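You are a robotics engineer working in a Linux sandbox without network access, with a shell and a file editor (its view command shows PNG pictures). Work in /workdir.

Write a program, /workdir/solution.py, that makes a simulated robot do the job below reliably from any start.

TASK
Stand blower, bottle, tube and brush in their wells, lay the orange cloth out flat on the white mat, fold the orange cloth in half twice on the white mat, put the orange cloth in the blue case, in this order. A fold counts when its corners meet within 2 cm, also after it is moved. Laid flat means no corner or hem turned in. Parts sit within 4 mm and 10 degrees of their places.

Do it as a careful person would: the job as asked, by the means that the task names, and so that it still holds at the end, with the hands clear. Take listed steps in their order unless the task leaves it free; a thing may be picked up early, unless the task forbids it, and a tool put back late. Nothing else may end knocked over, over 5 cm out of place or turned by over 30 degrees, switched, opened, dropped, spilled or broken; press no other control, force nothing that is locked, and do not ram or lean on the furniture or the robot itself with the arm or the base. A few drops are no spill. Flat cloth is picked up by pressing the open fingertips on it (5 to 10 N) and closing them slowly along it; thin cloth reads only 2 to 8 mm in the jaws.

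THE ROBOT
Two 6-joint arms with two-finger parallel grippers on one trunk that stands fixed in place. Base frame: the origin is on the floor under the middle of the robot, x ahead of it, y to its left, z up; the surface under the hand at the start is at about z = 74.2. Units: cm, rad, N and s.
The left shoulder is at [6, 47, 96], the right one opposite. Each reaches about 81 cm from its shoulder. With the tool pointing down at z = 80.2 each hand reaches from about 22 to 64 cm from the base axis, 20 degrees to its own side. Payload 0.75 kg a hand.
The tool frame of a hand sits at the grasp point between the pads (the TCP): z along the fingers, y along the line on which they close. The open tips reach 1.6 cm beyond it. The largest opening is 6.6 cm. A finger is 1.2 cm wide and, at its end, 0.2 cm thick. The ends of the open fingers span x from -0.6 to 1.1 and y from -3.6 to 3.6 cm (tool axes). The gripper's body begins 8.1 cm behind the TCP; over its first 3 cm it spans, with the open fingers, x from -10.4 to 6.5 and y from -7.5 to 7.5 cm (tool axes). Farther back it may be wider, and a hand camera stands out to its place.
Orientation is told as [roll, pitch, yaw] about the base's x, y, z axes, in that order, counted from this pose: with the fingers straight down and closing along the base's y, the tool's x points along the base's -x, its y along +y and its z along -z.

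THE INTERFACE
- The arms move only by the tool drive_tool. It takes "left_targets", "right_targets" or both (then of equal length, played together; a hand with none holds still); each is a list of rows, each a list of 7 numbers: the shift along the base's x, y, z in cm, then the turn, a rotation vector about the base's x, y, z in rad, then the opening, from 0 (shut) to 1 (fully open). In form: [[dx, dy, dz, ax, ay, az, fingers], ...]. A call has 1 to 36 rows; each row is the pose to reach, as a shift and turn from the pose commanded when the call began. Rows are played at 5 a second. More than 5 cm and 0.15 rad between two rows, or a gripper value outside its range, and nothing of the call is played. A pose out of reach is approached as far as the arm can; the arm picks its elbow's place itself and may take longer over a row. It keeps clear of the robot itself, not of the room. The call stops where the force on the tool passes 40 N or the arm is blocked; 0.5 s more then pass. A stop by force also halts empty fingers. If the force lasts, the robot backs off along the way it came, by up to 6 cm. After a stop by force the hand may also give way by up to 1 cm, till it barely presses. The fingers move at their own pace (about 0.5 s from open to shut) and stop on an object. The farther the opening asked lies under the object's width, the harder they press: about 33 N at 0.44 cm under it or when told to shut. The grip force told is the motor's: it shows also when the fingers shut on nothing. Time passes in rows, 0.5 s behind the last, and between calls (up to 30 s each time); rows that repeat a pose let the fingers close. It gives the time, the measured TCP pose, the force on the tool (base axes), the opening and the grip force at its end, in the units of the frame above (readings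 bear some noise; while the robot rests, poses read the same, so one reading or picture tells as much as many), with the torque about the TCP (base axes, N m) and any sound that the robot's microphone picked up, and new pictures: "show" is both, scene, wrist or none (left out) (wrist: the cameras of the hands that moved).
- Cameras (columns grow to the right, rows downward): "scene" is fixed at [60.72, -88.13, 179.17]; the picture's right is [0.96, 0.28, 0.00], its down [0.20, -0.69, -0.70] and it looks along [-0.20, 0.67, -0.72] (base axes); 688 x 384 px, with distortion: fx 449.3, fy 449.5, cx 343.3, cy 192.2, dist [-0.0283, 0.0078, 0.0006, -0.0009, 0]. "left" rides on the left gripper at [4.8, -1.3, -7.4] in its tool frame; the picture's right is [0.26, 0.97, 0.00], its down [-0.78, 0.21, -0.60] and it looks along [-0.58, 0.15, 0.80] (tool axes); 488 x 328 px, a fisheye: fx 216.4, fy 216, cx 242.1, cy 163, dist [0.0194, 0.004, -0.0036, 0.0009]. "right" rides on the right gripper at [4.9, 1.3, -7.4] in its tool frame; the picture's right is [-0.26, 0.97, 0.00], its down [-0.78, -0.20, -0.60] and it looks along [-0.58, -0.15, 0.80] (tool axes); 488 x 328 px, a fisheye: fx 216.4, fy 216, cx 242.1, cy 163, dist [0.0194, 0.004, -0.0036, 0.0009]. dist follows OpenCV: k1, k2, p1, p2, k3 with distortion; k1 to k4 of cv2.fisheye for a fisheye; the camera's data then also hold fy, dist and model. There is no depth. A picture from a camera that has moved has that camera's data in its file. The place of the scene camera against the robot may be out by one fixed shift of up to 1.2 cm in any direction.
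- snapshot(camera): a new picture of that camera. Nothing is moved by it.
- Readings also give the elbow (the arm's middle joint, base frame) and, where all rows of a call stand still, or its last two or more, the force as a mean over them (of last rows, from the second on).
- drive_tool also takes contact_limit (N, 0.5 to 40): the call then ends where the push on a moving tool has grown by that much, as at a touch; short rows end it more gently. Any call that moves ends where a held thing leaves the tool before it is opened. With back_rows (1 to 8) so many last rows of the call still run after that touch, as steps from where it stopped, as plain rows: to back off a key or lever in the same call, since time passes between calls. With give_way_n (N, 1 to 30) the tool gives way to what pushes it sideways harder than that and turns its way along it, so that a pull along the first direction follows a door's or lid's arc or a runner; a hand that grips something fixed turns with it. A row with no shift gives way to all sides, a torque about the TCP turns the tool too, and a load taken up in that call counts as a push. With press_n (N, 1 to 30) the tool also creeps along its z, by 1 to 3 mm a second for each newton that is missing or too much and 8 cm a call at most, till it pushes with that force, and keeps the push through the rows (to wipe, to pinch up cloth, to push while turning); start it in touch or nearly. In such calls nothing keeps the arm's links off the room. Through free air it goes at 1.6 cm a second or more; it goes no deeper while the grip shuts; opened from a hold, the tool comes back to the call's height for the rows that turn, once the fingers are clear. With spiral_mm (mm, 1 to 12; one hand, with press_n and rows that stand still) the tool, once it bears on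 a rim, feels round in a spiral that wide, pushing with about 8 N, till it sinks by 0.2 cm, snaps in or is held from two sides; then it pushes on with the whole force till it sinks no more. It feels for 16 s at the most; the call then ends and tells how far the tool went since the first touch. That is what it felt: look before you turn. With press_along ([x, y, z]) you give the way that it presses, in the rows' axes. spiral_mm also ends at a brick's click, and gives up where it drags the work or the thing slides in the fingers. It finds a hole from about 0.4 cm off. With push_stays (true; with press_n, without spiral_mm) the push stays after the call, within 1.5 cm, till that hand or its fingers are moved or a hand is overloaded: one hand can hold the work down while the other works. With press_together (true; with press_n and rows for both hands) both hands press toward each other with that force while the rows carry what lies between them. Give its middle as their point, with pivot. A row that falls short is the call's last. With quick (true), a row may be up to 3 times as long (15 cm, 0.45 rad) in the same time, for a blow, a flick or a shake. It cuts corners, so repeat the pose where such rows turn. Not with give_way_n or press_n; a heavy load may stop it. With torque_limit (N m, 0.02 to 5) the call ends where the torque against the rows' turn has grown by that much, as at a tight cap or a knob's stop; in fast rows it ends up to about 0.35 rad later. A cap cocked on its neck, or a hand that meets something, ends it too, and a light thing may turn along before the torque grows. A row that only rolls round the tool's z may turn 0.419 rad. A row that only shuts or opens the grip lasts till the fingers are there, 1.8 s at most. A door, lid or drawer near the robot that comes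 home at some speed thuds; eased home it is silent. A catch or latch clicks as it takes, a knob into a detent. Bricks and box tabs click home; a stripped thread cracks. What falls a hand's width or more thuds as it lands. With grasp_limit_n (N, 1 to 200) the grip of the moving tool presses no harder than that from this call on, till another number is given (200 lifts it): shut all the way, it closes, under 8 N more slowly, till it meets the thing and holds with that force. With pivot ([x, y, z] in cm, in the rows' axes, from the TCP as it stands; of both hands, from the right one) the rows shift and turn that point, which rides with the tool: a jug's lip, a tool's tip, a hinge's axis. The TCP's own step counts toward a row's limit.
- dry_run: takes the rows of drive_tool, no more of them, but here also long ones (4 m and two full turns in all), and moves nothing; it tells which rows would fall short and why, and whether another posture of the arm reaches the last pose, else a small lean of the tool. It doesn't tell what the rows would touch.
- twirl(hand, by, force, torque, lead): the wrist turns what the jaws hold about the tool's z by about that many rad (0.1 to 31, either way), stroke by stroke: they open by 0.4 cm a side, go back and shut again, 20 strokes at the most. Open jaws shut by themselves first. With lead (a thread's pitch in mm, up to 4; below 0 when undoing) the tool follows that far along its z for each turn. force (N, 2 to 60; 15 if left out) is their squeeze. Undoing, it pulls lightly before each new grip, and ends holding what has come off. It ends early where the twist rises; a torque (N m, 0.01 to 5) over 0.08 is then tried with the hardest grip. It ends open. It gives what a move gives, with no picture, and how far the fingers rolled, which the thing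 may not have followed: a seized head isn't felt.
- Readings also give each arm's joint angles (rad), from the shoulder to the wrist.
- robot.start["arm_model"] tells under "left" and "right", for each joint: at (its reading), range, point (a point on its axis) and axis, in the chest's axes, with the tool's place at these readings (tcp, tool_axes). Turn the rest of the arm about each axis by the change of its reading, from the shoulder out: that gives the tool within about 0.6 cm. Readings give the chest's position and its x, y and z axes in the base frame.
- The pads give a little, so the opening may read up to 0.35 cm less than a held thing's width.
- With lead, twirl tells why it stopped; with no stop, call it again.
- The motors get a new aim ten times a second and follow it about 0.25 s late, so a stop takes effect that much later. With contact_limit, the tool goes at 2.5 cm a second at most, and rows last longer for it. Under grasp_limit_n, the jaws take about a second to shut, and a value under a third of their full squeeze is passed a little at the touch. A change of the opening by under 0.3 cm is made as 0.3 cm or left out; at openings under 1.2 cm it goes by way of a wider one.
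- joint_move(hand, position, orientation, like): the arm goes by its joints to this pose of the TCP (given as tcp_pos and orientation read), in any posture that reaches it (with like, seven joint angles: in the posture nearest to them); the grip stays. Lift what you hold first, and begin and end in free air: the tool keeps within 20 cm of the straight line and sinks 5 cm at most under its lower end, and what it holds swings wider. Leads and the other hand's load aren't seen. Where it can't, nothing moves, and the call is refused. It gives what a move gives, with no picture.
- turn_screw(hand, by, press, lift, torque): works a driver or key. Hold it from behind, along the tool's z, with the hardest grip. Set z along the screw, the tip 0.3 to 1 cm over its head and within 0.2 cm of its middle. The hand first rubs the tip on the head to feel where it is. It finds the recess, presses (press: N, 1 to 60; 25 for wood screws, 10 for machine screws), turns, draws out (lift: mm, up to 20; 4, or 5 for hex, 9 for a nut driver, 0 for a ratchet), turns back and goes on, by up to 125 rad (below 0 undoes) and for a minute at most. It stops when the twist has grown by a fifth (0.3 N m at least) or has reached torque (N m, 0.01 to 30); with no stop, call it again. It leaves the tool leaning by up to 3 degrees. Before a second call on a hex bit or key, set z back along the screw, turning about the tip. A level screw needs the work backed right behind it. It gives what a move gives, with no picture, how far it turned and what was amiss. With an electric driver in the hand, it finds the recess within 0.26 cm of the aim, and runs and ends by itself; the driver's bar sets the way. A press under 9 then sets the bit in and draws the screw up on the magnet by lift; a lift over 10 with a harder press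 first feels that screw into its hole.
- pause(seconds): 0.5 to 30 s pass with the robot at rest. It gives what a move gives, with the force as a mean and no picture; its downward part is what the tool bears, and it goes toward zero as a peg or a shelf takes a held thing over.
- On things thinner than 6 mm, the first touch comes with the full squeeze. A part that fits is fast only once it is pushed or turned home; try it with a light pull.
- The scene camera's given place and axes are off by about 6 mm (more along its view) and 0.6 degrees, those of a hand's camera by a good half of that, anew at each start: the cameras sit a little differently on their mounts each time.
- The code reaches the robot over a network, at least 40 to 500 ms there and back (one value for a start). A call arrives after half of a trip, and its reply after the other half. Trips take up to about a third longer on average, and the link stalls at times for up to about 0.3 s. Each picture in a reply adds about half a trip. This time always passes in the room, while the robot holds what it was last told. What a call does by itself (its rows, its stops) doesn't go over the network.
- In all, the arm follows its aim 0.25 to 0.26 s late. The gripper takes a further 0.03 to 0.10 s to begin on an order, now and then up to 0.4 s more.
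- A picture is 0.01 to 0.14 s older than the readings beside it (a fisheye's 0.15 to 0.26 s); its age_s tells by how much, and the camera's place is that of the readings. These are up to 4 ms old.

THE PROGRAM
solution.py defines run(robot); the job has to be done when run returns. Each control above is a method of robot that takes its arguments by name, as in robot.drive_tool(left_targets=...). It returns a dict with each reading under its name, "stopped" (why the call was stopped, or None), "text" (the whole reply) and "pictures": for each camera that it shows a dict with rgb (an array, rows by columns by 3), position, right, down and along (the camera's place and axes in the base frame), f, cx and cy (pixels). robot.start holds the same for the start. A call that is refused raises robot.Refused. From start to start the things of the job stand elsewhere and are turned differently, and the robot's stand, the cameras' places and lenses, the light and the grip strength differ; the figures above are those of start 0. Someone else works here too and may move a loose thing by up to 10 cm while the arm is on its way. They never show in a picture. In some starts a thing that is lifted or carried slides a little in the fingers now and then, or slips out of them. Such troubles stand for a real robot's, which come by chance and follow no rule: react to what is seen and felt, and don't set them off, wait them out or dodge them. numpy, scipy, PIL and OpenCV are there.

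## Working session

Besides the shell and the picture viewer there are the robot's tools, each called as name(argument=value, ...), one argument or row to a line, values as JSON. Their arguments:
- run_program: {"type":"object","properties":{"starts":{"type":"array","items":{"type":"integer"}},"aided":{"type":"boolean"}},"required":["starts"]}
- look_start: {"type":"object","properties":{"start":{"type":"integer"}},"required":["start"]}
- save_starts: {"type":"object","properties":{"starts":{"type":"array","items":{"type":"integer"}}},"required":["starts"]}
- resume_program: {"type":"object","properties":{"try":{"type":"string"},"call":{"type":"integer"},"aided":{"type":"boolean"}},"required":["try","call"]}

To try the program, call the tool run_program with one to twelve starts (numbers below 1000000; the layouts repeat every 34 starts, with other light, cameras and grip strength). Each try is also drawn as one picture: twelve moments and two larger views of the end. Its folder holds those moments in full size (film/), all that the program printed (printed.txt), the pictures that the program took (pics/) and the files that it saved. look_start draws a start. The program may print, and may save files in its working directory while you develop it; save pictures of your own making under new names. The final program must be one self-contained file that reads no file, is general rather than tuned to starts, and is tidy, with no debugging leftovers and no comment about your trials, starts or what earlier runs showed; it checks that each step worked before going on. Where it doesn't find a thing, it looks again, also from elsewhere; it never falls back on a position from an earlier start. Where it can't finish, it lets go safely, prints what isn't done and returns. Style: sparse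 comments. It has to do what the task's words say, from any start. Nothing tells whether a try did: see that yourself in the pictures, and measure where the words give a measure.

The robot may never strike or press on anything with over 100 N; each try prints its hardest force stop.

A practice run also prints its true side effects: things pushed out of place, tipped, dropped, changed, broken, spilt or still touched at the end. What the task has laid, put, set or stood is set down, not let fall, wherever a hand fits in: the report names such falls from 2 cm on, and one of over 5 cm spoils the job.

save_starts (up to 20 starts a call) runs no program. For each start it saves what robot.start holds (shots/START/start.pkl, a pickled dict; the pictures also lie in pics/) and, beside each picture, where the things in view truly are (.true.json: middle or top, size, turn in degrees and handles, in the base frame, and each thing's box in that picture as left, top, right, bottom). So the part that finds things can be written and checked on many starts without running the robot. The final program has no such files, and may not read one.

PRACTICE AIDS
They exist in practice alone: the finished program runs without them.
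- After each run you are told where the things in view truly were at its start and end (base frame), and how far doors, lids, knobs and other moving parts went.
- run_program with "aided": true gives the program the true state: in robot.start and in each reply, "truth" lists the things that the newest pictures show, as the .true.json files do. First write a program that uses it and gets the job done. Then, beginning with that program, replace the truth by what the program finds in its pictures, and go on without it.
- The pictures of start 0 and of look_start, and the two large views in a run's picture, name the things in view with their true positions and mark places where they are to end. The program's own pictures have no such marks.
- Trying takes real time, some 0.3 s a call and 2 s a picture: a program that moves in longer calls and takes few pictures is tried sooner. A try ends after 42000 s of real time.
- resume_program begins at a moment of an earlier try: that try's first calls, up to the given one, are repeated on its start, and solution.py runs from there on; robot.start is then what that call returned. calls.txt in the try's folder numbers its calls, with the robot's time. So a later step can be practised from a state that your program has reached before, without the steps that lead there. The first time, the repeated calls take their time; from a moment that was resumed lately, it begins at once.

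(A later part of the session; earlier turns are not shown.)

```bash
cd /workdir && ls && wc -l src/*.py && cat build.sh && cat src/g_fold.py
```

```text
both.py
brief.sh
build.sh
cal1.pkl
cal1.py
cal13.pkl
cal2.py
cam0.py
chain.py
cloth.py
corner.py
dev.py
e1.py
e10.py
e11.py
e12.py
e13.py
e14.py
e15.py
e16.py
e17.py
e18.py
e19.py
e2.py
e20.py
e21.py
e22.py
e23.py
e24.py
e25.py
e26.py
e27.py
e28.py
e29.py
e3.py
e30.py
e31.py
e32.py
e33.py
e34.py
e35.py
e36.py
e37.py
e38.py
e39.py
e4.py
e40.py
e41.py
e42.py
e43.py
e44.py
e45.py
e46.py
e47.py
e48.py
e49.py
e5.py
e50.py
e51.py
e52.py
e53.py
e54.py
e55.py
e56.py
e57.py
e58.py
e59.py
e6.py
e60.py
e61.py
e62.py
e63.py
e64.py
e65.py
e66.py
e67.py
e68.py
e69.py
e7.py
e70.py
e71.py
e72.py
e73.py
e74.py
e75.py
e76.py
e77.py
e78.py
e79.py
e8.py
e80.py
e81.py
e82.py
e83.py
e9.py
ed.py
f2log.py
flat.py
fold1.py
fromflat.py
full.py
half.py
hlog.py
kin0.py
last.sh
lib.py
m2.py
many.py
mont.py
multi.py
notes.py
p1.py
pics
q.py
q2.py
queue.json
rest.py
rise.py
runs
shots
show.sh
solution.py
src
src_bak1
src_bak10
src_bak11
src_bak12
src_bak13
src_bak14
src_bak15
src_bak16
src_bak17
src_bak18
src_bak19
src_bak2
src_bak20
src_bak21
src_bak3
src_bak4
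src_bak5
src_bak6
src_bak7
src_bak8
src_bak9
start0
steps.py
t.py
t10.py
t11.py
t12.py
t13.py
t14.py
t15.py
t16.py
t17.py
t2.py
t20.py
t21.py
t22.py
t23.py
t24.py
t25.py
t26.py
t3.py
t30.py
t31.py
t32.py
t33.py
t34.py
t35.py
t36.py
t37.py
t38.py
t39.py
t4.py
t40.py
t41.py
t42.py
t43.py
t44.py
t45.py
t46.py
t47.py
t5.py
t6.py
t7.py
t8.py
t9.py
toq.py
v
w2.py
w3.py
z2.py
z3.py
zlog.py
   672 src/a_core.py
    86 src/b_survey.py
   227 src/c_things.py
   506 src/d_items.py
   142 src/e_outline.py
   545 src/f_cloth.py
   259 src/g_fold.py
    85 src/h_job.py
    15 src/z_run.py
  2537 total
#!/bin/bash
# usage: build.sh [experiment.py]
cd /workdir
if [ -n "$1" ]; then cat src/[a-y]_*.py dev.py "$1" > solution.py; else cat src/[a-z]_*.py | grep -v "#D$" > solution.py; fi
cat src/[a-y]_*.py dev.py > lib.py
python3 -c "import ast;ast.parse(open('solution.py').read())"


# ---------------------------------------------------------------- folding the cloth and putting it away

class Folded:
    """Places on a folded cloth, told from its near right corner: to the left, ahead and up."""

    def __init__(self, outline):
        self.near_right, self.far_right, self.far_left, self.near_left = outline.corners()
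        self.across = unit(self.near_left - self.near_right)
        self.way = np.cross(self.across, UP)
        self.yaw = bearing(self.way)

    def point(self, left, ahead, z=0.0):
        return self.near_right + left * self.across + ahead * self.way + z * UP


class Folder(Spreader):
    def __init__(self, robot):
        super().__init__(robot)
        self.creased = False
        self.refolds = 0

    def holds_middle(self, arm, across):
        """Whether as much cloth lies before this hand's pinch as behind it."""
        view, runs = self.look(arm), np.arange(7, 17, 0.1)
        lines = at_height(arm.tip, MAT_Z + 0.1) + np.multiply.outer([runs, -runs], np.cross(across, UP))
        ahead, behind = (runs * is_orange(sample(view.colours(), view.project(lines)))).max(1)
        log("  middle", ahead, behind); dump(dict(view=view, tip=arm.tip, across=across), "middle%03d" % self.ncalls[0])  #D
        return abs(ahead - behind) < V.get("middle", 1.5)

    def first_fold(self, outline):
        """The cloth is hung from its middle line, which lines the halves up by itself, and is laid down towards the right."""
        near_right, far_right, far_left, near_left = outline.quad()
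        middles = (near_left + far_left) / 2, (near_right + far_right) / 2
        across, way = unit(middles[0] - middles[1]), -self.mat.R[:, 1]
        grips = {arm: Grip(middle - 2 * arm.side * across, bearing(across) - arm.side * np.pi / 2, 4.0) for arm, middle in zip(self.arms, middles)}
        self.hover(grips)
        self.pinch(grips)
        if not all([self.holds_middle(arm, across) for arm in grips]):
            self.unpinch(grips)
            self.strokes[:4] = 0
            raise Lost("the pinch has missed the middle line")
        first, end = (self.left.tip + self.right.tip) / 2, np.array([max(STAND_X + 22, self.mat.centre[0] - 12), -2.5, MAT_Z])
        offsets = {arm: 0.98 * at_height(arm.tip - first, 0.0) for arm in grips}
        turn = wrap(bearing(way) + np.pi / 2 - bearing(across))
        self.cloth_at = end - 6 * way

        def along(*places, **options):
            self.draw({arm: [(at_height(point, MAT_Z + z) + rot(UP * share * turn) @ offsets[arm], grip.closing + share * turn)
                             for point, z, share in places] for arm, grip in grips.items()}, step=1.5, **options)

        along(*[(first + share * (end - 28 * way - first), 17.5, share) for share in np.linspace(0, 1, 9)], rest=6)
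        tell(self, "hung")  #D
        # a shallow descent drags the hems, so that no corner gets tucked under
        along(*[(end - back * way, z, 1) for back, z in ((28, 15.5), (18, 11.5), (12, 9), (4, 4), (0, 1.1))])
        tell(self, "laid")  #D
        self.release(dict.fromkeys(grips, 3.5 * way))
        self.creased, self.misses, self.held_line, self.repeats = False, 0, end, 2

    def crease(self, outline):
        """The open fingertips press the first fold flat, place by place."""
        half, arm = Folded(outline), self.right
        way = unit(half.far_right - half.near_right)
        grips = [Grip(half.point(0.9, 0) + ahead * way, bearing(way) + np.pi, 4.0) for ahead in (4, 11.3, 18.6, 25.5)]
        grips = [{arm: grip} for grip in grips if self.can_take(arm, grip)]
        for grip in grips:
            if grip is grips[0]:
                self.hover(grip)
            self.touch_down(grip, 9)
            self.lift_off(grip)
        tell(self, "HALF"); log("  creased", len(grips))  #D
        self.creased = True

    def off_place(self, outline):
        """The shift that brings a half or a quarter to where both hands can work on it, clear of the wells."""
        if outline.is_folded(2):
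            return np.clip(outline.centre, (44, -1, MAT_Z), (47.5, 3, MAT_Z)) - outline.centre
        return (min(self.mat.centre[0] + 9, 48.5), max(self.mat.centre[1] - 7, 2), MAT_Z) - outline.centre

    def turn(self, outline):
        """Turns the half till its fold lies along the right side."""
        axis = heading(outline.long_bearing())
        turn, aside = -1.025 * bearing(axis) * UP, np.sign(bearing(axis)) * np.cross(axis, UP)
        shift = (max(self.mat.centre[0] - 10, 41), max(self.mat.centre[1] - 4, 3), MAT_Z) - outline.centre
        self.shove({arm: [outline.centre + share * (shift + (0, y, 0)) + arm.side * rot(share * turn) @ ((radius + share) * axis + lead * aside)
                          for share in np.linspace(0, 1, 20)] for arm in self.arms}
                   for y, (radius, lead) in itertools.product((0, 2, -2, 4), ((11, 5), (9.5, 3.5))))

    def slide(self, outline):
        """Draws the cloth into place by its leading part."""
        shift = self.off_place(outline)
        ahead = outline.centre + np.outer(np.linspace(8, 0, 9), unit(shift))
        self.shove({arm: np.linspace(point, point + shift, min(int(norm(shift) / 0.6) + 3, 30))}
                   for point in ahead[outline.depth(ahead) > 2] for arm in self.arms)

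    def corner_near(self, arm, point, outward, within):
        """The cloth's outermost corner about this point, as a hand at work sees it."""
        view, grid = self.look(arm), Grid(point, within, 0.08)
        cloth = grid.xy[ndimage.binary_opening(is_orange(grid.draw(view, view.colours(), MAT_Z + 0.2)), iterations=2)]
        if not len(cloth):
            raise Lost("the cloth's corner is not in sight")
        reach = cloth @ outward[:2]
        return at_height(cloth[reach > reach.max() - 0.3].mean(0), MAT_Z) + 0.2 * outward

    def shut_from_above(self, arm, pose_for, opening):
        """Shuts the hand while the lower finger keeps its place; pose_for gives a pose for its height and the opening."""
        poses = [pose_for(0.8 - 0.5 * share, share * opening) for share in np.linspace(1, 0, 7)[1:]]
        self.follow({arm: poses}, {arm: 0.0}, rest=3, grasp_limit_n=200)

    def take_end(self, half):
        """The right hand lifts the closed corner of the near end. There the left one gets a finger under both layers
        and runs it along to the loose corners."""
        def under(along, depth, z=0.3, opening=5.5, askew=0.0):
            return left.on_lower_finger(half.point(along, depth, z), half.yaw - 0.35 - 0.25 * askew, 0.8 + 0.05 * askew, opening, 0.7 * askew)

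        left, right = self.arms
        grip = Grip(half.point(1.4, 0.8), half.yaw + np.pi, 3.6, 1.8 * half.way, 0.6 * half.across, -0.06)
        self.hover({right: grip}, {left: under(16, 0, 4)})
        self.pinch({right: grip}, press=5, squeeze=200, within=0.45)
        tell(self, "pinched")  #D
        high, low = (right.hand(at_height(right.tip, MAT_Z) + shift, grip.closing, grip.lean)
                     for shift in (4.4 * UP + 0.8 * half.across + 0.3 * half.way, 2.2 * UP))
        self.move({right: [high], left: [under(3.5, -2, 5, askew=1)]}, {left: 5.5 / FULL_OPEN}, step=1.5)
        near(self, "before", left)  #D
        self.go(left, under(2.5, -0.5, 1.0, askew=1), under(2.0, 2.8, askew=1), step=0.8)
        near(self, "in", left)  #D
        self.go(left, under(6.0, 2.3, askew=0.7), step=0.8)
        self.move({right: [low], left: [under(norm(half.near_left - half.near_right) - 5.5, 1.9)]}, step=0.6, rest=2)
        tell(self, "mid")  #D
        along = (self.corner_near(left, half.near_left, unit(half.across - half.way), 4) - half.near_right) @ half.across - 1.7
        self.go(left, under(along, 1.9), step=0.6)
        self.shut_from_above(left, lambda z, opening: under(along, 1.9, z, opening), 5.5)
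        tell(self, "shut"); near(self, "shut", left); log("  along", along)  #D

    def drag_for(self, half, grip):
        """How far to draw the half back and aside, so that the right hand gets to the far end and keeps clear of the wells."""
        def merit(drag):
            poses = [self.right.hand(half.far_right + drag + (x, 2.5, 1.5), grip.closing, grip.lean) for x in (-5, 0)]
            gap = min(hand_gap(pose, grip.width, self.obstacles()) for pose in poses)
            return min(gap, 3) - 8 * max(np.arccos(-poses[1][1][2, 2]) - 0.75, 0) - 0.1 * norm(drag - (-7.7, 1.7, 0))

        return max((np.array([-back, aside, 0]) for back in np.arange(3, half.near_right[0] - 22.5) for aside in range(7)), key=merit)

    def second_fold(self, outline):
        """The near end is drawn back till both hands reach the far one, and is laid on that."""
        def carry(places, **options):
            self.draw({arm: [(middle + arm.side * span / 2 * line, grip.closing) for middle, line in places] for arm, grip in grips.items()},
                      leans={arm: grip.lean for arm, grip in grips.items()}, **options)

        half, (way, across, _) = Folded(outline), self.mat.R.T
        self.take_end(half)
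        span, first = (self.left.tip - self.right.tip) @ half.across, at_height((self.left.tip + self.right.tip) / 2, MAT_Z)
        lean = 0.5 + 0.037 * max(11.4 - span, 0)
        grips = {arm: Grip(arm.tip, self.mat.yaw + (1 - arm.side) * np.pi / 2, 3.5, lean=-lean * arm.side * across) for arm in self.arms}
        drag = self.drag_for(half, grips[self.right])
        leans = np.outer((0.3, np.clip(1.2 - 0.08 * span, 0.3, 0.55)), -across - 0.45 * way), [0.6 * across] * 2
        self.move({arm: [arm.hand(first + shift + arm.side * span / 2 * across + 3 * UP, grips[arm].closing, lean) for shift, lean in zip((0, drag), both)]
                   for arm, both in zip(self.arms, leans)}, step=1.5)
        log("  span", span)  #D
        tell(self, "back"); held_log(self); near(self, "back", self.left); near(self, "back", self.right)  #D
        carry([(first + drag + run * way + z * UP, across) for run, z in ((5, 7.5), (9, 8.5), (13, 8))], step=1.2)
        tell(self, "top_")  #D
        far_left, far_right = (self.corner_near(arm, corner + drag - 1.2 * way, unit(way + arm.side * across), 5)
                               for arm, corner in zip(self.arms, (half.far_left, half.far_right)))
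        log("  seen", self.mat.local(far_left), self.mat.local(far_right))  #D
        across = unit(far_left - far_right)
        way = np.cross(across, UP)
        last, line = far_left - (1.8 + span / 2) * across - 3.5 * way, across - 0.4 / span * way
        self.cloth_at = last - 3.5 * way
        carry([(last - 0.4 * way + 3.3 * UP, line), (last + 1.7 * UP, line)], step=1.0)
        tell(self, "down_")  #D
        self.shed(grips, {arm: last + arm.side * span / 2 * line + 1.7 * UP for arm in grips}, way, 3)
        tell(self, "FOLDED")  #D
        self.creased, self.misses = False, 0

    def gapes(self, outline):
        """Whether the uppermost of the quarter's four loose corners stands too far above the others."""
        corner = outline.corners()[2]
        self.take_turn(self.right)
        rise = self.rises_from({self.right: (corner + 25 * unit(outline.centre - corner), corner)})[0]
        self.go(self.right, self.right.raised(self.right.pose, 8), step=3)
        return rise > 0.8 + 0.3 * self.creased + 0.1 * self.refolds

    def iron_stack(self, outline):
        self.creased = True
        self.iron(self.left, outline, outline.corners()[2])

    def unfold(self, outline):
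        self.refolds += 1
        self.spread_once(outline)

    def shed(self, grips, points, way, sweep):
        """The front finger opens and lets the held hem fall forward, then the rear one slides out over it."""
        def paths(stages):
            return {arm: [arm.on_rear_finger(points[arm] + run * way + 0.65 * min(run, 1) * UP, grip.closing, grip.lean, share * grip.width, way)
                          for run, share in stages] for arm, grip in grips.items()}

        shares = np.linspace(0.2, 1, 5)
        self.follow(paths([(0, share) for share in shares]), {arm: grip.width / FULL_OPEN for arm, grip in grips.items()}, grasp_limit_n=200)
        self.follow(paths([(share * sweep, 1) for share in shares]))
        self.lift_off(grips)

    def in_case(self, outline):
        return np.abs(self.case.local(outline.points)[:, :2]).max() < Case.HALF

    def take_spine(self, quarter):
        """The left hand holds the cloth down while the right one works a finger in under the second fold."""
        def under(along, depth, z, opening=4.0):
            return right.on_lower_finger(quarter.point(along, depth, z), max(quarter.yaw, 0) + 0.2, 0.85, opening)

        left, right = self.arms
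        pin = {left: Grip(quarter.point(8, 10), quarter.yaw + np.pi / 4, 0.0, lean=-0.5 * quarter.across)}
        track = np.array([(1, -0.4), (11, 1.2), (7.3, 2.2)])
        self.hover(pin, {right: under(*track[0], 4)})
        self.touch_down(pin, 5)
        self.go(right, under(*track[0], 2.5), grip=4.0 / FULL_OPEN)
        self.go(right, under(*track[0], 0.5), step=1)
        self.land([right], 2)
        near(self, "down", right)  #D
        for start, end in zip(track, track[1:]):
            z = right.tip[2] + 2.0 * right.slope - MAT_Z
            places = np.linspace(start, end, int(norm(end - start) / 0.6) + 2)[1:]
            self.follow({right: [under(*place, z) for place in places]}, press_n=2, press_along=[0, 0, -1])
            tell(self, "slid"); near(self, "slid", right)  #D
        self.shut_from_above(right, lambda z, opening: under(*track[-1], z, opening), 4.0)
        tell(self, "spine"); near(self, "shut", right)  #D
        whole = right.opening > 0.33
        if not whole:
            self.go(right, under(*track[-1], 0.4, 3.0), grip=3.0 / FULL_OPEN, step=0.4)
            self.go(right, under(track[-1, 0], -2, 0.6, 3.0), under(track[-1, 0], -3, 6, 3.0), step=0.8)
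        self.lift_off(pin)
        self.park(left)
        if not whole:
            self.misses += 1
            raise Lost("a layer has stayed on the mat")

    def stow(self, outline):
        """The cloth is drawn round by its fold, like a trailer, and in over the case's wall."""
        def tow(places, step):
            poses = [arm.on_lower_finger(self.case.point(x, y, Case.FLOOR + z), self.case.yaw + yaw, pitch, 0.0) for x, y, z, yaw, pitch in places]
            if self.go(arm, *poses, step=step) or arm.opening < 0.04:
                raise Lost("the cloth has slipped")

        arm = self.right
        self.take_spine(Folded(outline))
        rough = Case.guess(self.scene(), self.mat)
        log("  case off", rough and rough.place - self.case.place)  #D
        if rough and norm(rough.centre - self.case.centre) > 2:
            self.place_case(rough)
        x, y = self.case.local(arm.tip)[:2]
        tow([(x - 4, y - 1, 2, 0.5, 0.6), (0.9 * x - 5.5, y - 5, 3, 1.0, 0.3), (0.5 * x - 5, y - 11, 4, 1.5, 0.2), (-1, 15, 7.5, 1.52, 0.2)], 1.2)
        tell(self, "turned"); wide(self, "turned", arm)  #D
        self.cloth_at = self.case.point(0, 0, Case.FLOOR)
        tow([(0.8, y, z, 1.52, 0) for y, z in ((7, 7.5), (3.5, 5.5), (-1.5, 3), (-3.5, 1))], 1.1)
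        tell(self, "in")  #D
        last = self.case.point(0.8, -3.5, Case.FLOOR + 1)
        self.shed({arm: Grip(last, arm.closing, 3.0)}, {arm: last}, -self.case.R[:, 1], 2)
        tell(self, "STOWED")  #D
```

```bash
cd /workdir && cat src/h_job.py src/z_run.py && cat full.py rest.py
```

```text
# ---------------------------------------------------------------- the job

ROUNDS = 45


class Job(Folder):
    def __init__(self, robot):
        super().__init__(robot)
        self.cloth_state = "not laid flat, folded or in the case"

    def pack_items(self):
        self.locate_case()
        for item in self.items:
            self.pack(item)
            log("PACKED", item.name, self.reading["t"])  #D
        self.heap = self.heap[:0]

    def next_step(self, outline, folds):
        """What to do with the cloth as it is seen now, and with how many sound folds that leaves it."""
        if folds == 2 and outline.is_folded(2):
            if norm(self.off_place(outline)) > 1.2:
                return self.slide, 2
            if self.gapes(outline):
                return (self.unfold, 0) if self.creased else (self.iron_stack, 2)
            return self.stow, 2
        if folds == 1 and outline.is_folded(1):
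            if not self.creased:
                return self.crease, 1
            if abs(outline.long_bearing()) > 0.13:
                return self.turn, 1
            if norm(self.off_place(outline)) > 1.5:
                return self.slide, 1
            return self.second_fold, 2
        dent = outline.dents()[0].max()
        if outline.area > 755 and outline.sides().min() > 25.5 and dent < 3:
            on_mat = np.abs(self.mat.local(outline.points)).max() < MAT_HALF
            if self.strokes[4] < 3 and not (on_mat and abs(outline.yaw()) < 0.12 and norm(outline.centre - self.flat_place()) < 3):
                return self.square_up, 0
            if self.short_hem(outline) is not None:
                return self.smooth, 0
            if on_mat and outline.area > 795 and self.strokes[5] < 3 - (dent > 1.2) and self.has_curls(outline):
                return self.uncurl, 0
            if on_mat and outline.is_folded(0):
                return self.first_fold, 1
            if dent > 1.5:
                return self.turn_over, 0
        return self.spread_once, 0

    def pack_cloth(self):
        """Where a step has gone wrong it is tried again, or the cloth is spread anew."""
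        folds, stuck = 0, False
        folds = V.get("folds", 0)  #D
        for _ in range(ROUNDS):
            if folds == 2:
                self.park(self.left)
                self.locate_case()
            outline = self.see_cloth(37 - 5 * folds)
            log("   shape", folds, outline.sides(), *outline.dents(), "CALL", self.ncalls); rel(self, "   true")  #D
            if folds == 2 and self.in_case(outline) and outline.is_folded(2):
                self.cloth_state = None
                return
            step, after = (self.spread_once, 0) if stuck else self.next_step(outline, folds)
            log("STEP", step.__name__)  #D
            folds, stuck = min(folds, after), False
            self.cloth_state = ("not laid flat, folded or in the case", "not folded twice or in the case", "not in the case")[folds]
            try:
                step(outline)
                folds = after
            except (Lost, OutOfReach) as trouble:
                log("LOST", repr(trouble), traceback.format_exc()[-300:] if isinstance(trouble, OutOfReach) else "")  #D
                stuck = isinstance(trouble, OutOfReach)
                self.drop_safely()
        raise Trouble("the cloth does not come right")

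    def let_go_of_all(self):
        if self.held:
            self.rid_hand()
        self.drop_safely()
        self.park(*self.arms)

    def undone(self):
        missing = [f"the {item.name} is not in its well" for item in self.items if item not in self.packed]
        return missing + [f"the cloth is {self.cloth_state}"] * bool(self.cloth_state)


def run(robot):
    job = Job(robot)
    try:
        job.calibrate()
        job.pack_items()
        job.pack_cloth()
        job.park(*job.arms)
    except Trouble as trouble:
        print(f"Stopped: {trouble}. Not done: {'; '.join(job.undone()) or 'nothing'}.")
        try:
            job.let_go_of_all()
        except Trouble as further:
            print(f"The hands could not be cleared: {further}.")
ROUNDS=44
def run(robot):
    def body(c):
        try:
            c.calibrate(); c.calibrated=1; c.pack_items()
            checkpoint(c,'packed'); log('CALL',c.ncalls)
            c.pack_cloth(); c.park(*c.arms); log('DONE',c.reading['t'],c.ncalls)
        except Trouble as e:
            log('FAILED',traceback.format_exc()[-500:]); print('FAILED',e); c.let_go_of_all()
    record(Job,robot,body)
def run(robot):
    global ROUNDS
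    V.update(popq()); log('SEEN 0 VARIANT',V); e=Exp(robot,'/workdir/runs/%s/packed'%V['state']); ROUNDS=V.get('rounds',12)
    def body(c):
        c.cloth_at=c.mat.centre; c.creased=V.get('creased',False)
        c.pack_cloth(); c.park(*c.arms); log('DONE',c.reading['t'],c.ncalls)
    record(e.c,robot,body)
```

```bash
cd /workdir && sed -n 1,290p src/f_cloth.py
```

```text
# ---------------------------------------------------------------- handling cloth

FOREARM = 30.3
HAND_BALLS = np.array([(-8, 0, -11, 2.5), (-4, 0, -11, 2.5), (4.5, 0, -9, 2.5), (0, 5, -10.5, 2.5), (0, -5, -10.5, 2.5),
                       (0, 0, -12, 3.5), (0, 0, -18, 4), (0, 0, -4.5, 2.5), (0, 0, -1, 1.5)])
HAND_CROSS = np.array([*itertools.product((-11, 6.5), (-3, 3), (-8.1, -13)), *itertools.product((-3.5, 3.5), (-7.5, 7.5), (-8.1, -13)),
                       *itertools.product((-4.5, 4.5), (-4.5, 4.5), (-16, -20)), (7.5, 0, -6.5)])


def hand_balls(pose):
    return np.c_[pose[0] + HAND_BALLS[:, :3] @ pose[1].T, HAND_BALLS[:, 3]]


def balls_gap(a, b):
    return np.min(norm(a[:, None, :3] - b[:, :3]) - a[:, 3:] - b[:, 3])


def arms_gap(poses):
    """How near the two hands come to each other, or to the other's forearm."""
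    balls = []
    for arm, (p, R) in poses.items():
        wrist = p + R @ TIP - HAND_LENGTH * R[:, 2]
        out = wrist - arm.shoulder
        elbow = wrist - out / 2 + np.sqrt(max(FOREARM**2 - out @ out / 4, 0)) * unit(np.cross(out, np.cross(UP, out)))
        balls.append(np.r_[hand_balls((p, R)), np.linspace([*wrist, 4.5], [*elbow, 4.5], 9)])
    return balls_gap(*balls)


class Grip:
    """Where the open fingertips come down on the cloth, the bearing on which they close, and how they shift meanwhile."""

    def __init__(self, point, closing, width, drift=np.zeros(3), lean=np.zeros(3), slope=0.0):
        self.point, self.closing, self.width = at_height(point, MAT_Z), closing, width
        self.drift, self.lean, self.slope = drift, lean, slope
        self.pose = None


class ClothHands(ItemHands):
    """Looks at the cloth, pinches it and lets go of it."""

    def __init__(self, robot):
        super().__init__(robot)
        self.cloth_at = self.outline = None
        self.misses = 0
        self.wary = True

    def cloth_views(self, centre, height):
        """Pictures from two sides, by both hands where both get there."""
        poses = {arm: self.viewpoint(arm, centre, height, -arm.side * np.pi / 2 - bearing(centre - arm.shoulder), 0.7, 0.37)
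                 for arm in self.arms if abs(centre[1]) < 22}
        if poses and None not in poses.values() and arms_gap(poses) > 2:
            self.move({arm: [arm.raised(arm.pose, 86 - arm.pose[0][2]), pose] for arm, pose in poses.items()},
                      dict.fromkeys(poses, 1.0), step=3.5, rest=2)
            return [self.look(arm) for arm in self.arms]
        arm = min(self.arms, key=lambda arm: norm(centre - arm.shoulder))
        return [view for swing in (0.6, -0.6) if (view := self.look_at(arm, centre, height - 5, swing))]

    def see_cloth(self, height=37.0):
        places = [self.cloth_at] + [self.mat.point(x, y) for x, y in ((-8, 35), (0, 0), (12, 35), (-5, -30))]
        for centre in [place for place in places if place is not None]:
            try:
                outline = Outline(self.cloth_views(centre, height), centre)
                if norm((outline.centre - centre)[:2]) > 9:
                    outline = Outline(self.cloth_views(outline.centre, height), outline.centre)
                if not outline.whole:
                    aim = outline.centre + (0.5, 0.2, 0) * (outline.unseen[len(outline.unseen) // 2] - outline.centre)
                    outline = Outline(outline.views + self.cloth_views(aim, height), outline.centre)
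            except Lost:
                continue
            self.cloth_at, self.outline = outline.centre, outline
            note(self, outline)  #D
            return outline
        raise Trouble("the cloth is nowhere to be seen")

    def can_take(self, arm, grip):
        pose = grip.pose = (arm.level_hand if grip.width else arm.hand)(grip.point, grip.closing, grip.lean)
        return (bool(pose) and self.room(pose, HAND_CROSS) > 1 and arm.reaches(pose, arm.raised(pose, 5))
                and max(hand_gap(pose, grip.width, self.obstacles()), balls_gap(hand_balls(pose), self.obstacles()) - 1.5 - grip.width / 2) > 0.5)

    def bear_down(self, rows, press=4, **options):
        """Plays rows of (shift, opening) while the fingertips press on the table."""
        targets = {arm.name + "_targets": [[*map(float, shift), 0.0, 0.0, 0.0, float(grip)] for shift, grip in steps]
                   for arm, steps in rows.items()}
        for arm, steps in rows.items():
            arm.grip = steps[-1][1]
        return self.call("drive_tool", **targets, press_n=press, press_along=[0, 0, -1], **options)["stopped"]

    def land(self, arms, press=4):
        for _ in range(5):
            before = {arm: arm.tip[2] for arm in arms}
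            self.bear_down({arm: [(np.zeros(3), arm.grip)] * 4 for arm in arms}, press)
            if all(before[arm] - arm.tip[2] < 0.04 or arm.force[2] > press + 1.5 for arm in arms):
                break

    def hover(self, grips, helper=()):
        """Brings the hands over their grips, and a helping hand over its pose, and sees whether the cloth is still there."""
        if not all(grip.pose or self.can_take(arm, grip) for arm, grip in grips.items()):
            raise OutOfReach("the cloth is out of reach")
        goals = {arm: arm.raised(pose, 10) for arm, pose in [(arm, grip.pose) for arm, grip in grips.items()] + [*dict(helper).items()]}
        if len(goals) == 1:
            self.take_turn(*goals)
        ways = [arm.sweep(arm.pose, goal, np.linspace(0.1, 0.9, 9)) for arm, goal in goals.items()]
        if len(goals) == 2 and min(arms_gap(dict(zip(goals, poses))) for poses in zip(*ways)) < 1.5:
            self.park(*goals)
            self.move({arm: [(arm.shoulder + (aside := rot(0.4 * arm.side * UP)) @ (p - arm.shoulder) + 5 * UP, aside @ R)]
                       for arm, (p, R) in goals.items()}, step=3)
        self.move({arm: [goal] for arm, goal in goals.items()}, dict.fromkeys(goals, 1.0), step=3)
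        self.wary = not (self.wary and any(self.outline.moved_in(self.look(arm)) for arm in grips))
        if not self.wary:
            raise Lost("the cloth is not where it was")

    def touch_down(self, grips, press, within=1.0):
        """Presses the fingertips, both bearing alike, on the cloth."""
        tips = {arm: grip.point + abs(grip.slope) * grip.width / 2 * UP for arm, grip in grips.items()}
        axes = {arm: rot(grip.slope * heading(grip.closing - np.pi / 2)) @ grip.pose[1] for arm, grip in grips.items()}

        def above(height):
            return {arm: [(tips[arm] + height * UP - axes[arm] @ TIP, axes[arm])] for arm in grips}

        for _ in range(3):
            self.move(above(2.5), {arm: grip.width / FULL_OPEN for arm, grip in grips.items()}, step=2)
            self.move(above(0.5), step=1.2)
            self.land(grips, press)
            miss = {arm: at_height(arm.tip - grip.point, 0.0) for arm, grip in grips.items()}
            log("  down", *[np.r_[miss[a][:2], slope(a), a.tip[2], a.force[2]] for a in grips])  #D
            tilt = {arm: (arm.slope - grip.slope) * (grip.width > 0) for arm, grip in grips.items()}
            if all(abs(tilt[arm]) < 0.014 + 0.15 * abs(grip.slope) and norm(miss[arm]) < within for arm, grip in grips.items()):
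                return
            for arm in grips:
                tips[arm] = tips[arm] - 0.8 * miss[arm]
                axes[arm] = rot(0.8 * tilt[arm] * np.cross(UP, axes[arm][:, 1])) @ axes[arm]

    def pinch(self, grips, press=4, squeeze=15, thickness=0.07, within=0.4):
        self.touch_down(grips, press, within)
        shares = np.r_[np.linspace(0, 1, 7)[1:], 1, 1]
        for _ in range(4):
            gaps = {arm: arm.opening * (arm.opening > 1.2) for arm in grips}
            stopped = self.bear_down({arm: [(s * gaps[arm] / grip.width * grip.drift, (1 - s) * gaps[arm] / FULL_OPEN) for s in shares]
                                      for arm, grip in grips.items()}, press, grasp_limit_n=squeeze)
            log("  closing", stopped, [(a.opening, self.reading[a.name + "_grasp_force"]) for a in grips])  #D
            if not stopped:
                break
        self.call("pause", seconds=1.0)
        rel(self, "  pinched")  #D
        if any(arm.opening < thickness for arm in grips):
            self.misses += 1
            self.unpinch(grips)
            raise Lost("the cloth did not come between the fingers")

    def unpinch(self, grips):
        """Opens the fingers on the table, so that they draw the pinched place smooth again."""
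        self.land(grips, 3)
        shares = np.r_[np.linspace(0, 1, 7)[1:], 1]
        rows = {}
        for arm, grip in grips.items():
            back = -rot(UP * (arm.closing - grip.closing)) @ grip.drift
            rows[arm] = [(s * back, s * grip.width / FULL_OPEN) for s in shares]
        self.bear_down(rows, 3, grasp_limit_n=200)
        self.lift_off(grips)

    def lift_off(self, arms):
        self.move({arm: [(arm.pose[0] + 1.5 * UP, arm.pose[1]), arm.raised(arm.pose, 6)] for arm in arms}, step=1.5)

    def fingertips(self, arm, track):
        """The grips with which the shut fingers can follow this track on the table without turning."""
        farthest = max(track, key=lambda point: norm(point - arm.shoulder))
        along = arm.radial_hand(farthest)[1][:, 2]
        for roll in (0, np.pi / 2, -np.pi / 2):
            grips = [Grip(point, bearing(farthest - arm.shoulder) + np.pi / 2 + roll, 0.0, lean=unit(at_height(along, 0.0)) * np.arccos(-along[2]))
                     for point in (*track[::4], farthest, track[-1])]
            if all(self.can_take(arm, grip) for grip in grips):
                yield grips[0]

    def shove(self, options, press=4, relax=False):
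        """Follows the first of these tracks that are within reach with pressed fingertips, which move all layers alike."""
        for tracks, grips in ((tracks, dict(zip(tracks, grips))) for tracks in options
                              for grips in itertools.product(*itertools.starmap(self.fingertips, tracks.items()))):
            if len(grips) == 1 or arms_gap({arm: grip.pose for arm, grip in grips.items()}) > 1.5:
                break
        else:
            raise OutOfReach("the cloth is out of reach")
        self.hover(grips)
        self.touch_down(grips, press)
        self.cloth_at = self.cloth_at + np.mean([track[-1] - track[0] for track in tracks.values()], 0)
        tell(self, "on")  #D
        ends = {arm: arm.tip + track[-1] - track[0] for arm, track in tracks.items()}
        self.bear_down({arm: [(point - track[0], 0.0) for point in [*track[1:], track[-1]]] for arm, track in tracks.items()}, press)
        tell(self, "shoved"); log("  ends", *[(arm.tip - track[-1])[:2] for arm, track in tracks.items()], *[a.force for a in grips])  #D
        if relax:
            self.bear_down({arm: [(0.8 * at_height(arm.tip - end, 0.0), 0.0)] * 2 for arm, end in ends.items()}, press)
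        self.lift_off(grips)

    def release(self, sweeps):
        """Opens a little and smooths the pinched place down along each hand's sweep."""
        self.fingers(dict.fromkeys(sweeps, 0.3), grasp_limit_n=200)
        self.trace({arm: [(arm.tip + sweep + rise * UP, arm.closing) for rise in (0, 7)] for arm, sweep in sweeps.items()}, step=1.0)

    def draw(self, routes, **options):
        """Moves hands that hold cloth."""
        stopped = self.trace(routes, **options)
        if stopped or any(arm.opening < 0.04 for arm in routes):
            log("  draw", stopped, [a.opening for a in routes])  #D
            raise Lost("the cloth has slipped")

    def drop_safely(self):
        """Lays down on the mat whatever cloth is still in a hand."""
        holding = [arm for arm in self.arms if arm.grip == 0 and arm.opening > 0.04]
        empty = [arm for arm in self.arms if arm not in holding]
        if empty:
            self.park(*empty)
            self.fingers(dict.fromkeys(empty, 1.0), grasp_limit_n=200)
        if holding:
            middle = np.mean([arm.tip for arm in holding], 0)
            high = max(middle[2], MAT_Z + 14)
            for x, y in ((-8, 2), (-2, 8), (0, 14)):
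                place = self.mat.point(x, y * sum(arm.side for arm in holding), 1.5)
                stations = at_height(middle, high), at_height(place, high), place
                with contextlib.suppress(OutOfReach):
                    self.trace({arm: [(arm.tip + station - middle, arm.closing) for station in stations] for arm in holding})
                    break
            else:
                self.move({arm: [(at_height(arm.pose[0], high), arm.pose[1])]
                           + [arm.radial_hand(self.mat.point(-5, 12 * arm.side, z)) for z in (14, 1.5)] for arm in holding})
            self.fingers(dict.fromkeys(holding, 0.6), grasp_limit_n=200)
            self.lift_off(holding)
            self.cloth_at = self.mat.point(-4, 0)


# ---------------------------------------------------------------- spreading the cloth

# a swing that throws the hanging cloth out behind the hands: how far they are short of their goal, and how high
SWING = (19, 31.5), (31, 31.5), (20, 25), (15, 15), (11, 11), (6, 7)
RAISING = (8, 0), (20, 0.3), (28, 0.65), (33, 1)
# how high a corner of the flat cloth may seem to stand, and how far it may fall short
CURL, BLUNT = 0.55, 0.75


class Hang:
    """Where both hands are while the cloth hangs between them, to be laid down away from the robot (way 1) or towards it (-1)."""

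    def __init__(self, mat, grips, turns, way):
        self.mat, self.grips, self.turns, self.way = mat, grips, turns, way
        left, right = (grip.point + grip.drift for grip in grips.values())
        self.first, self.half = (left + right) / 2, norm(left - right) / 2 - 0.5
        self.skew, self.aside = wrap(bearing(left - right) - np.pi / 2 - mat.yaw), 0.0

    def at(self, x, z, share=1.0):
        """Each hand's point and closing, this share of the way from the grips to a hem held at x across the mat."""
        centre = at_height(self.first + share * (self.mat.point(x, self.aside) - self.first), MAT_Z + z)
        across = heading(self.mat.yaw + np.pi / 2 + (1 - share) * self.skew)
        places = {}
        for arm, grip in self.grips.items():
            inset = 1.3 + (grip.width - 0.6) * np.cos(grip.closing + self.turns[arm] - self.mat.yaw) ** 2
            places[arm] = (centre + arm.side * self.half * across - share * self.way * inset * self.mat.R[:, 0],
                           grip.closing + share * self.turns[arm])
        return places

    def poses(self, *place):
        return {arm: arm.hand(*hold) for arm, hold in self.at(*place).items()}

    def keep_off(self, balls, end):
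        """Shifts the lay to the left till the right hand stays clear of these balls."""
        arm = [*self.grips][1]
        for self.aside in np.arange(0, 8, 0.5):
            holds = [(self.at(end - back * self.way, z)[arm], out) for back, z, out in ((11, 9, 0), (6, 6, 0), (0, 0, 3))]
            if all(hand_gap(arm.hand(point - out * self.mat.R[:, 1], closing), 4.0, balls) > 0 for (point, closing), out in holds):
                return

    def gap(self):
        return min(arms_gap({arm: grip.pose for arm, grip in self.grips.items()}), arms_gap(self.poses(-16, 0)) - 4 * (self.half > 10.5),
                   *[arms_gap(self.poses(0, z, share)) for z, share in RAISING])


class Spreader(ClothHands):
    """Hangs the cloth by its likeliest corners and lays it down, again and again, till it lies flat."""

    def __init__(self, robot):
        super().__init__(robot)
        self.stale = 0  # how often a nearly flat cloth has been laid again without being turned
        self.held_line, self.repeats = self.left.shoulder, 0  # the middle of the line by which it was last hung, and how often
        self.strokes = np.zeros(6)  # since then, how often each side was smoothed, the cloth squared up, and its corners uncurled
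        self.rises = np.zeros(4)

    def corner_grips(self, arm, outline, vertex, toward):
        """Ways to pinch a vertex. Cloth rises in a fold when the fingers close along a hem; on the bias it only shrinks."""
        width = 3.6 + 0.7 * (self.misses % 3)
        grips = []
        for way in sorted(vertex.ways, key=lambda way: -way @ toward, reverse=self.misses % 2 == 1):
```

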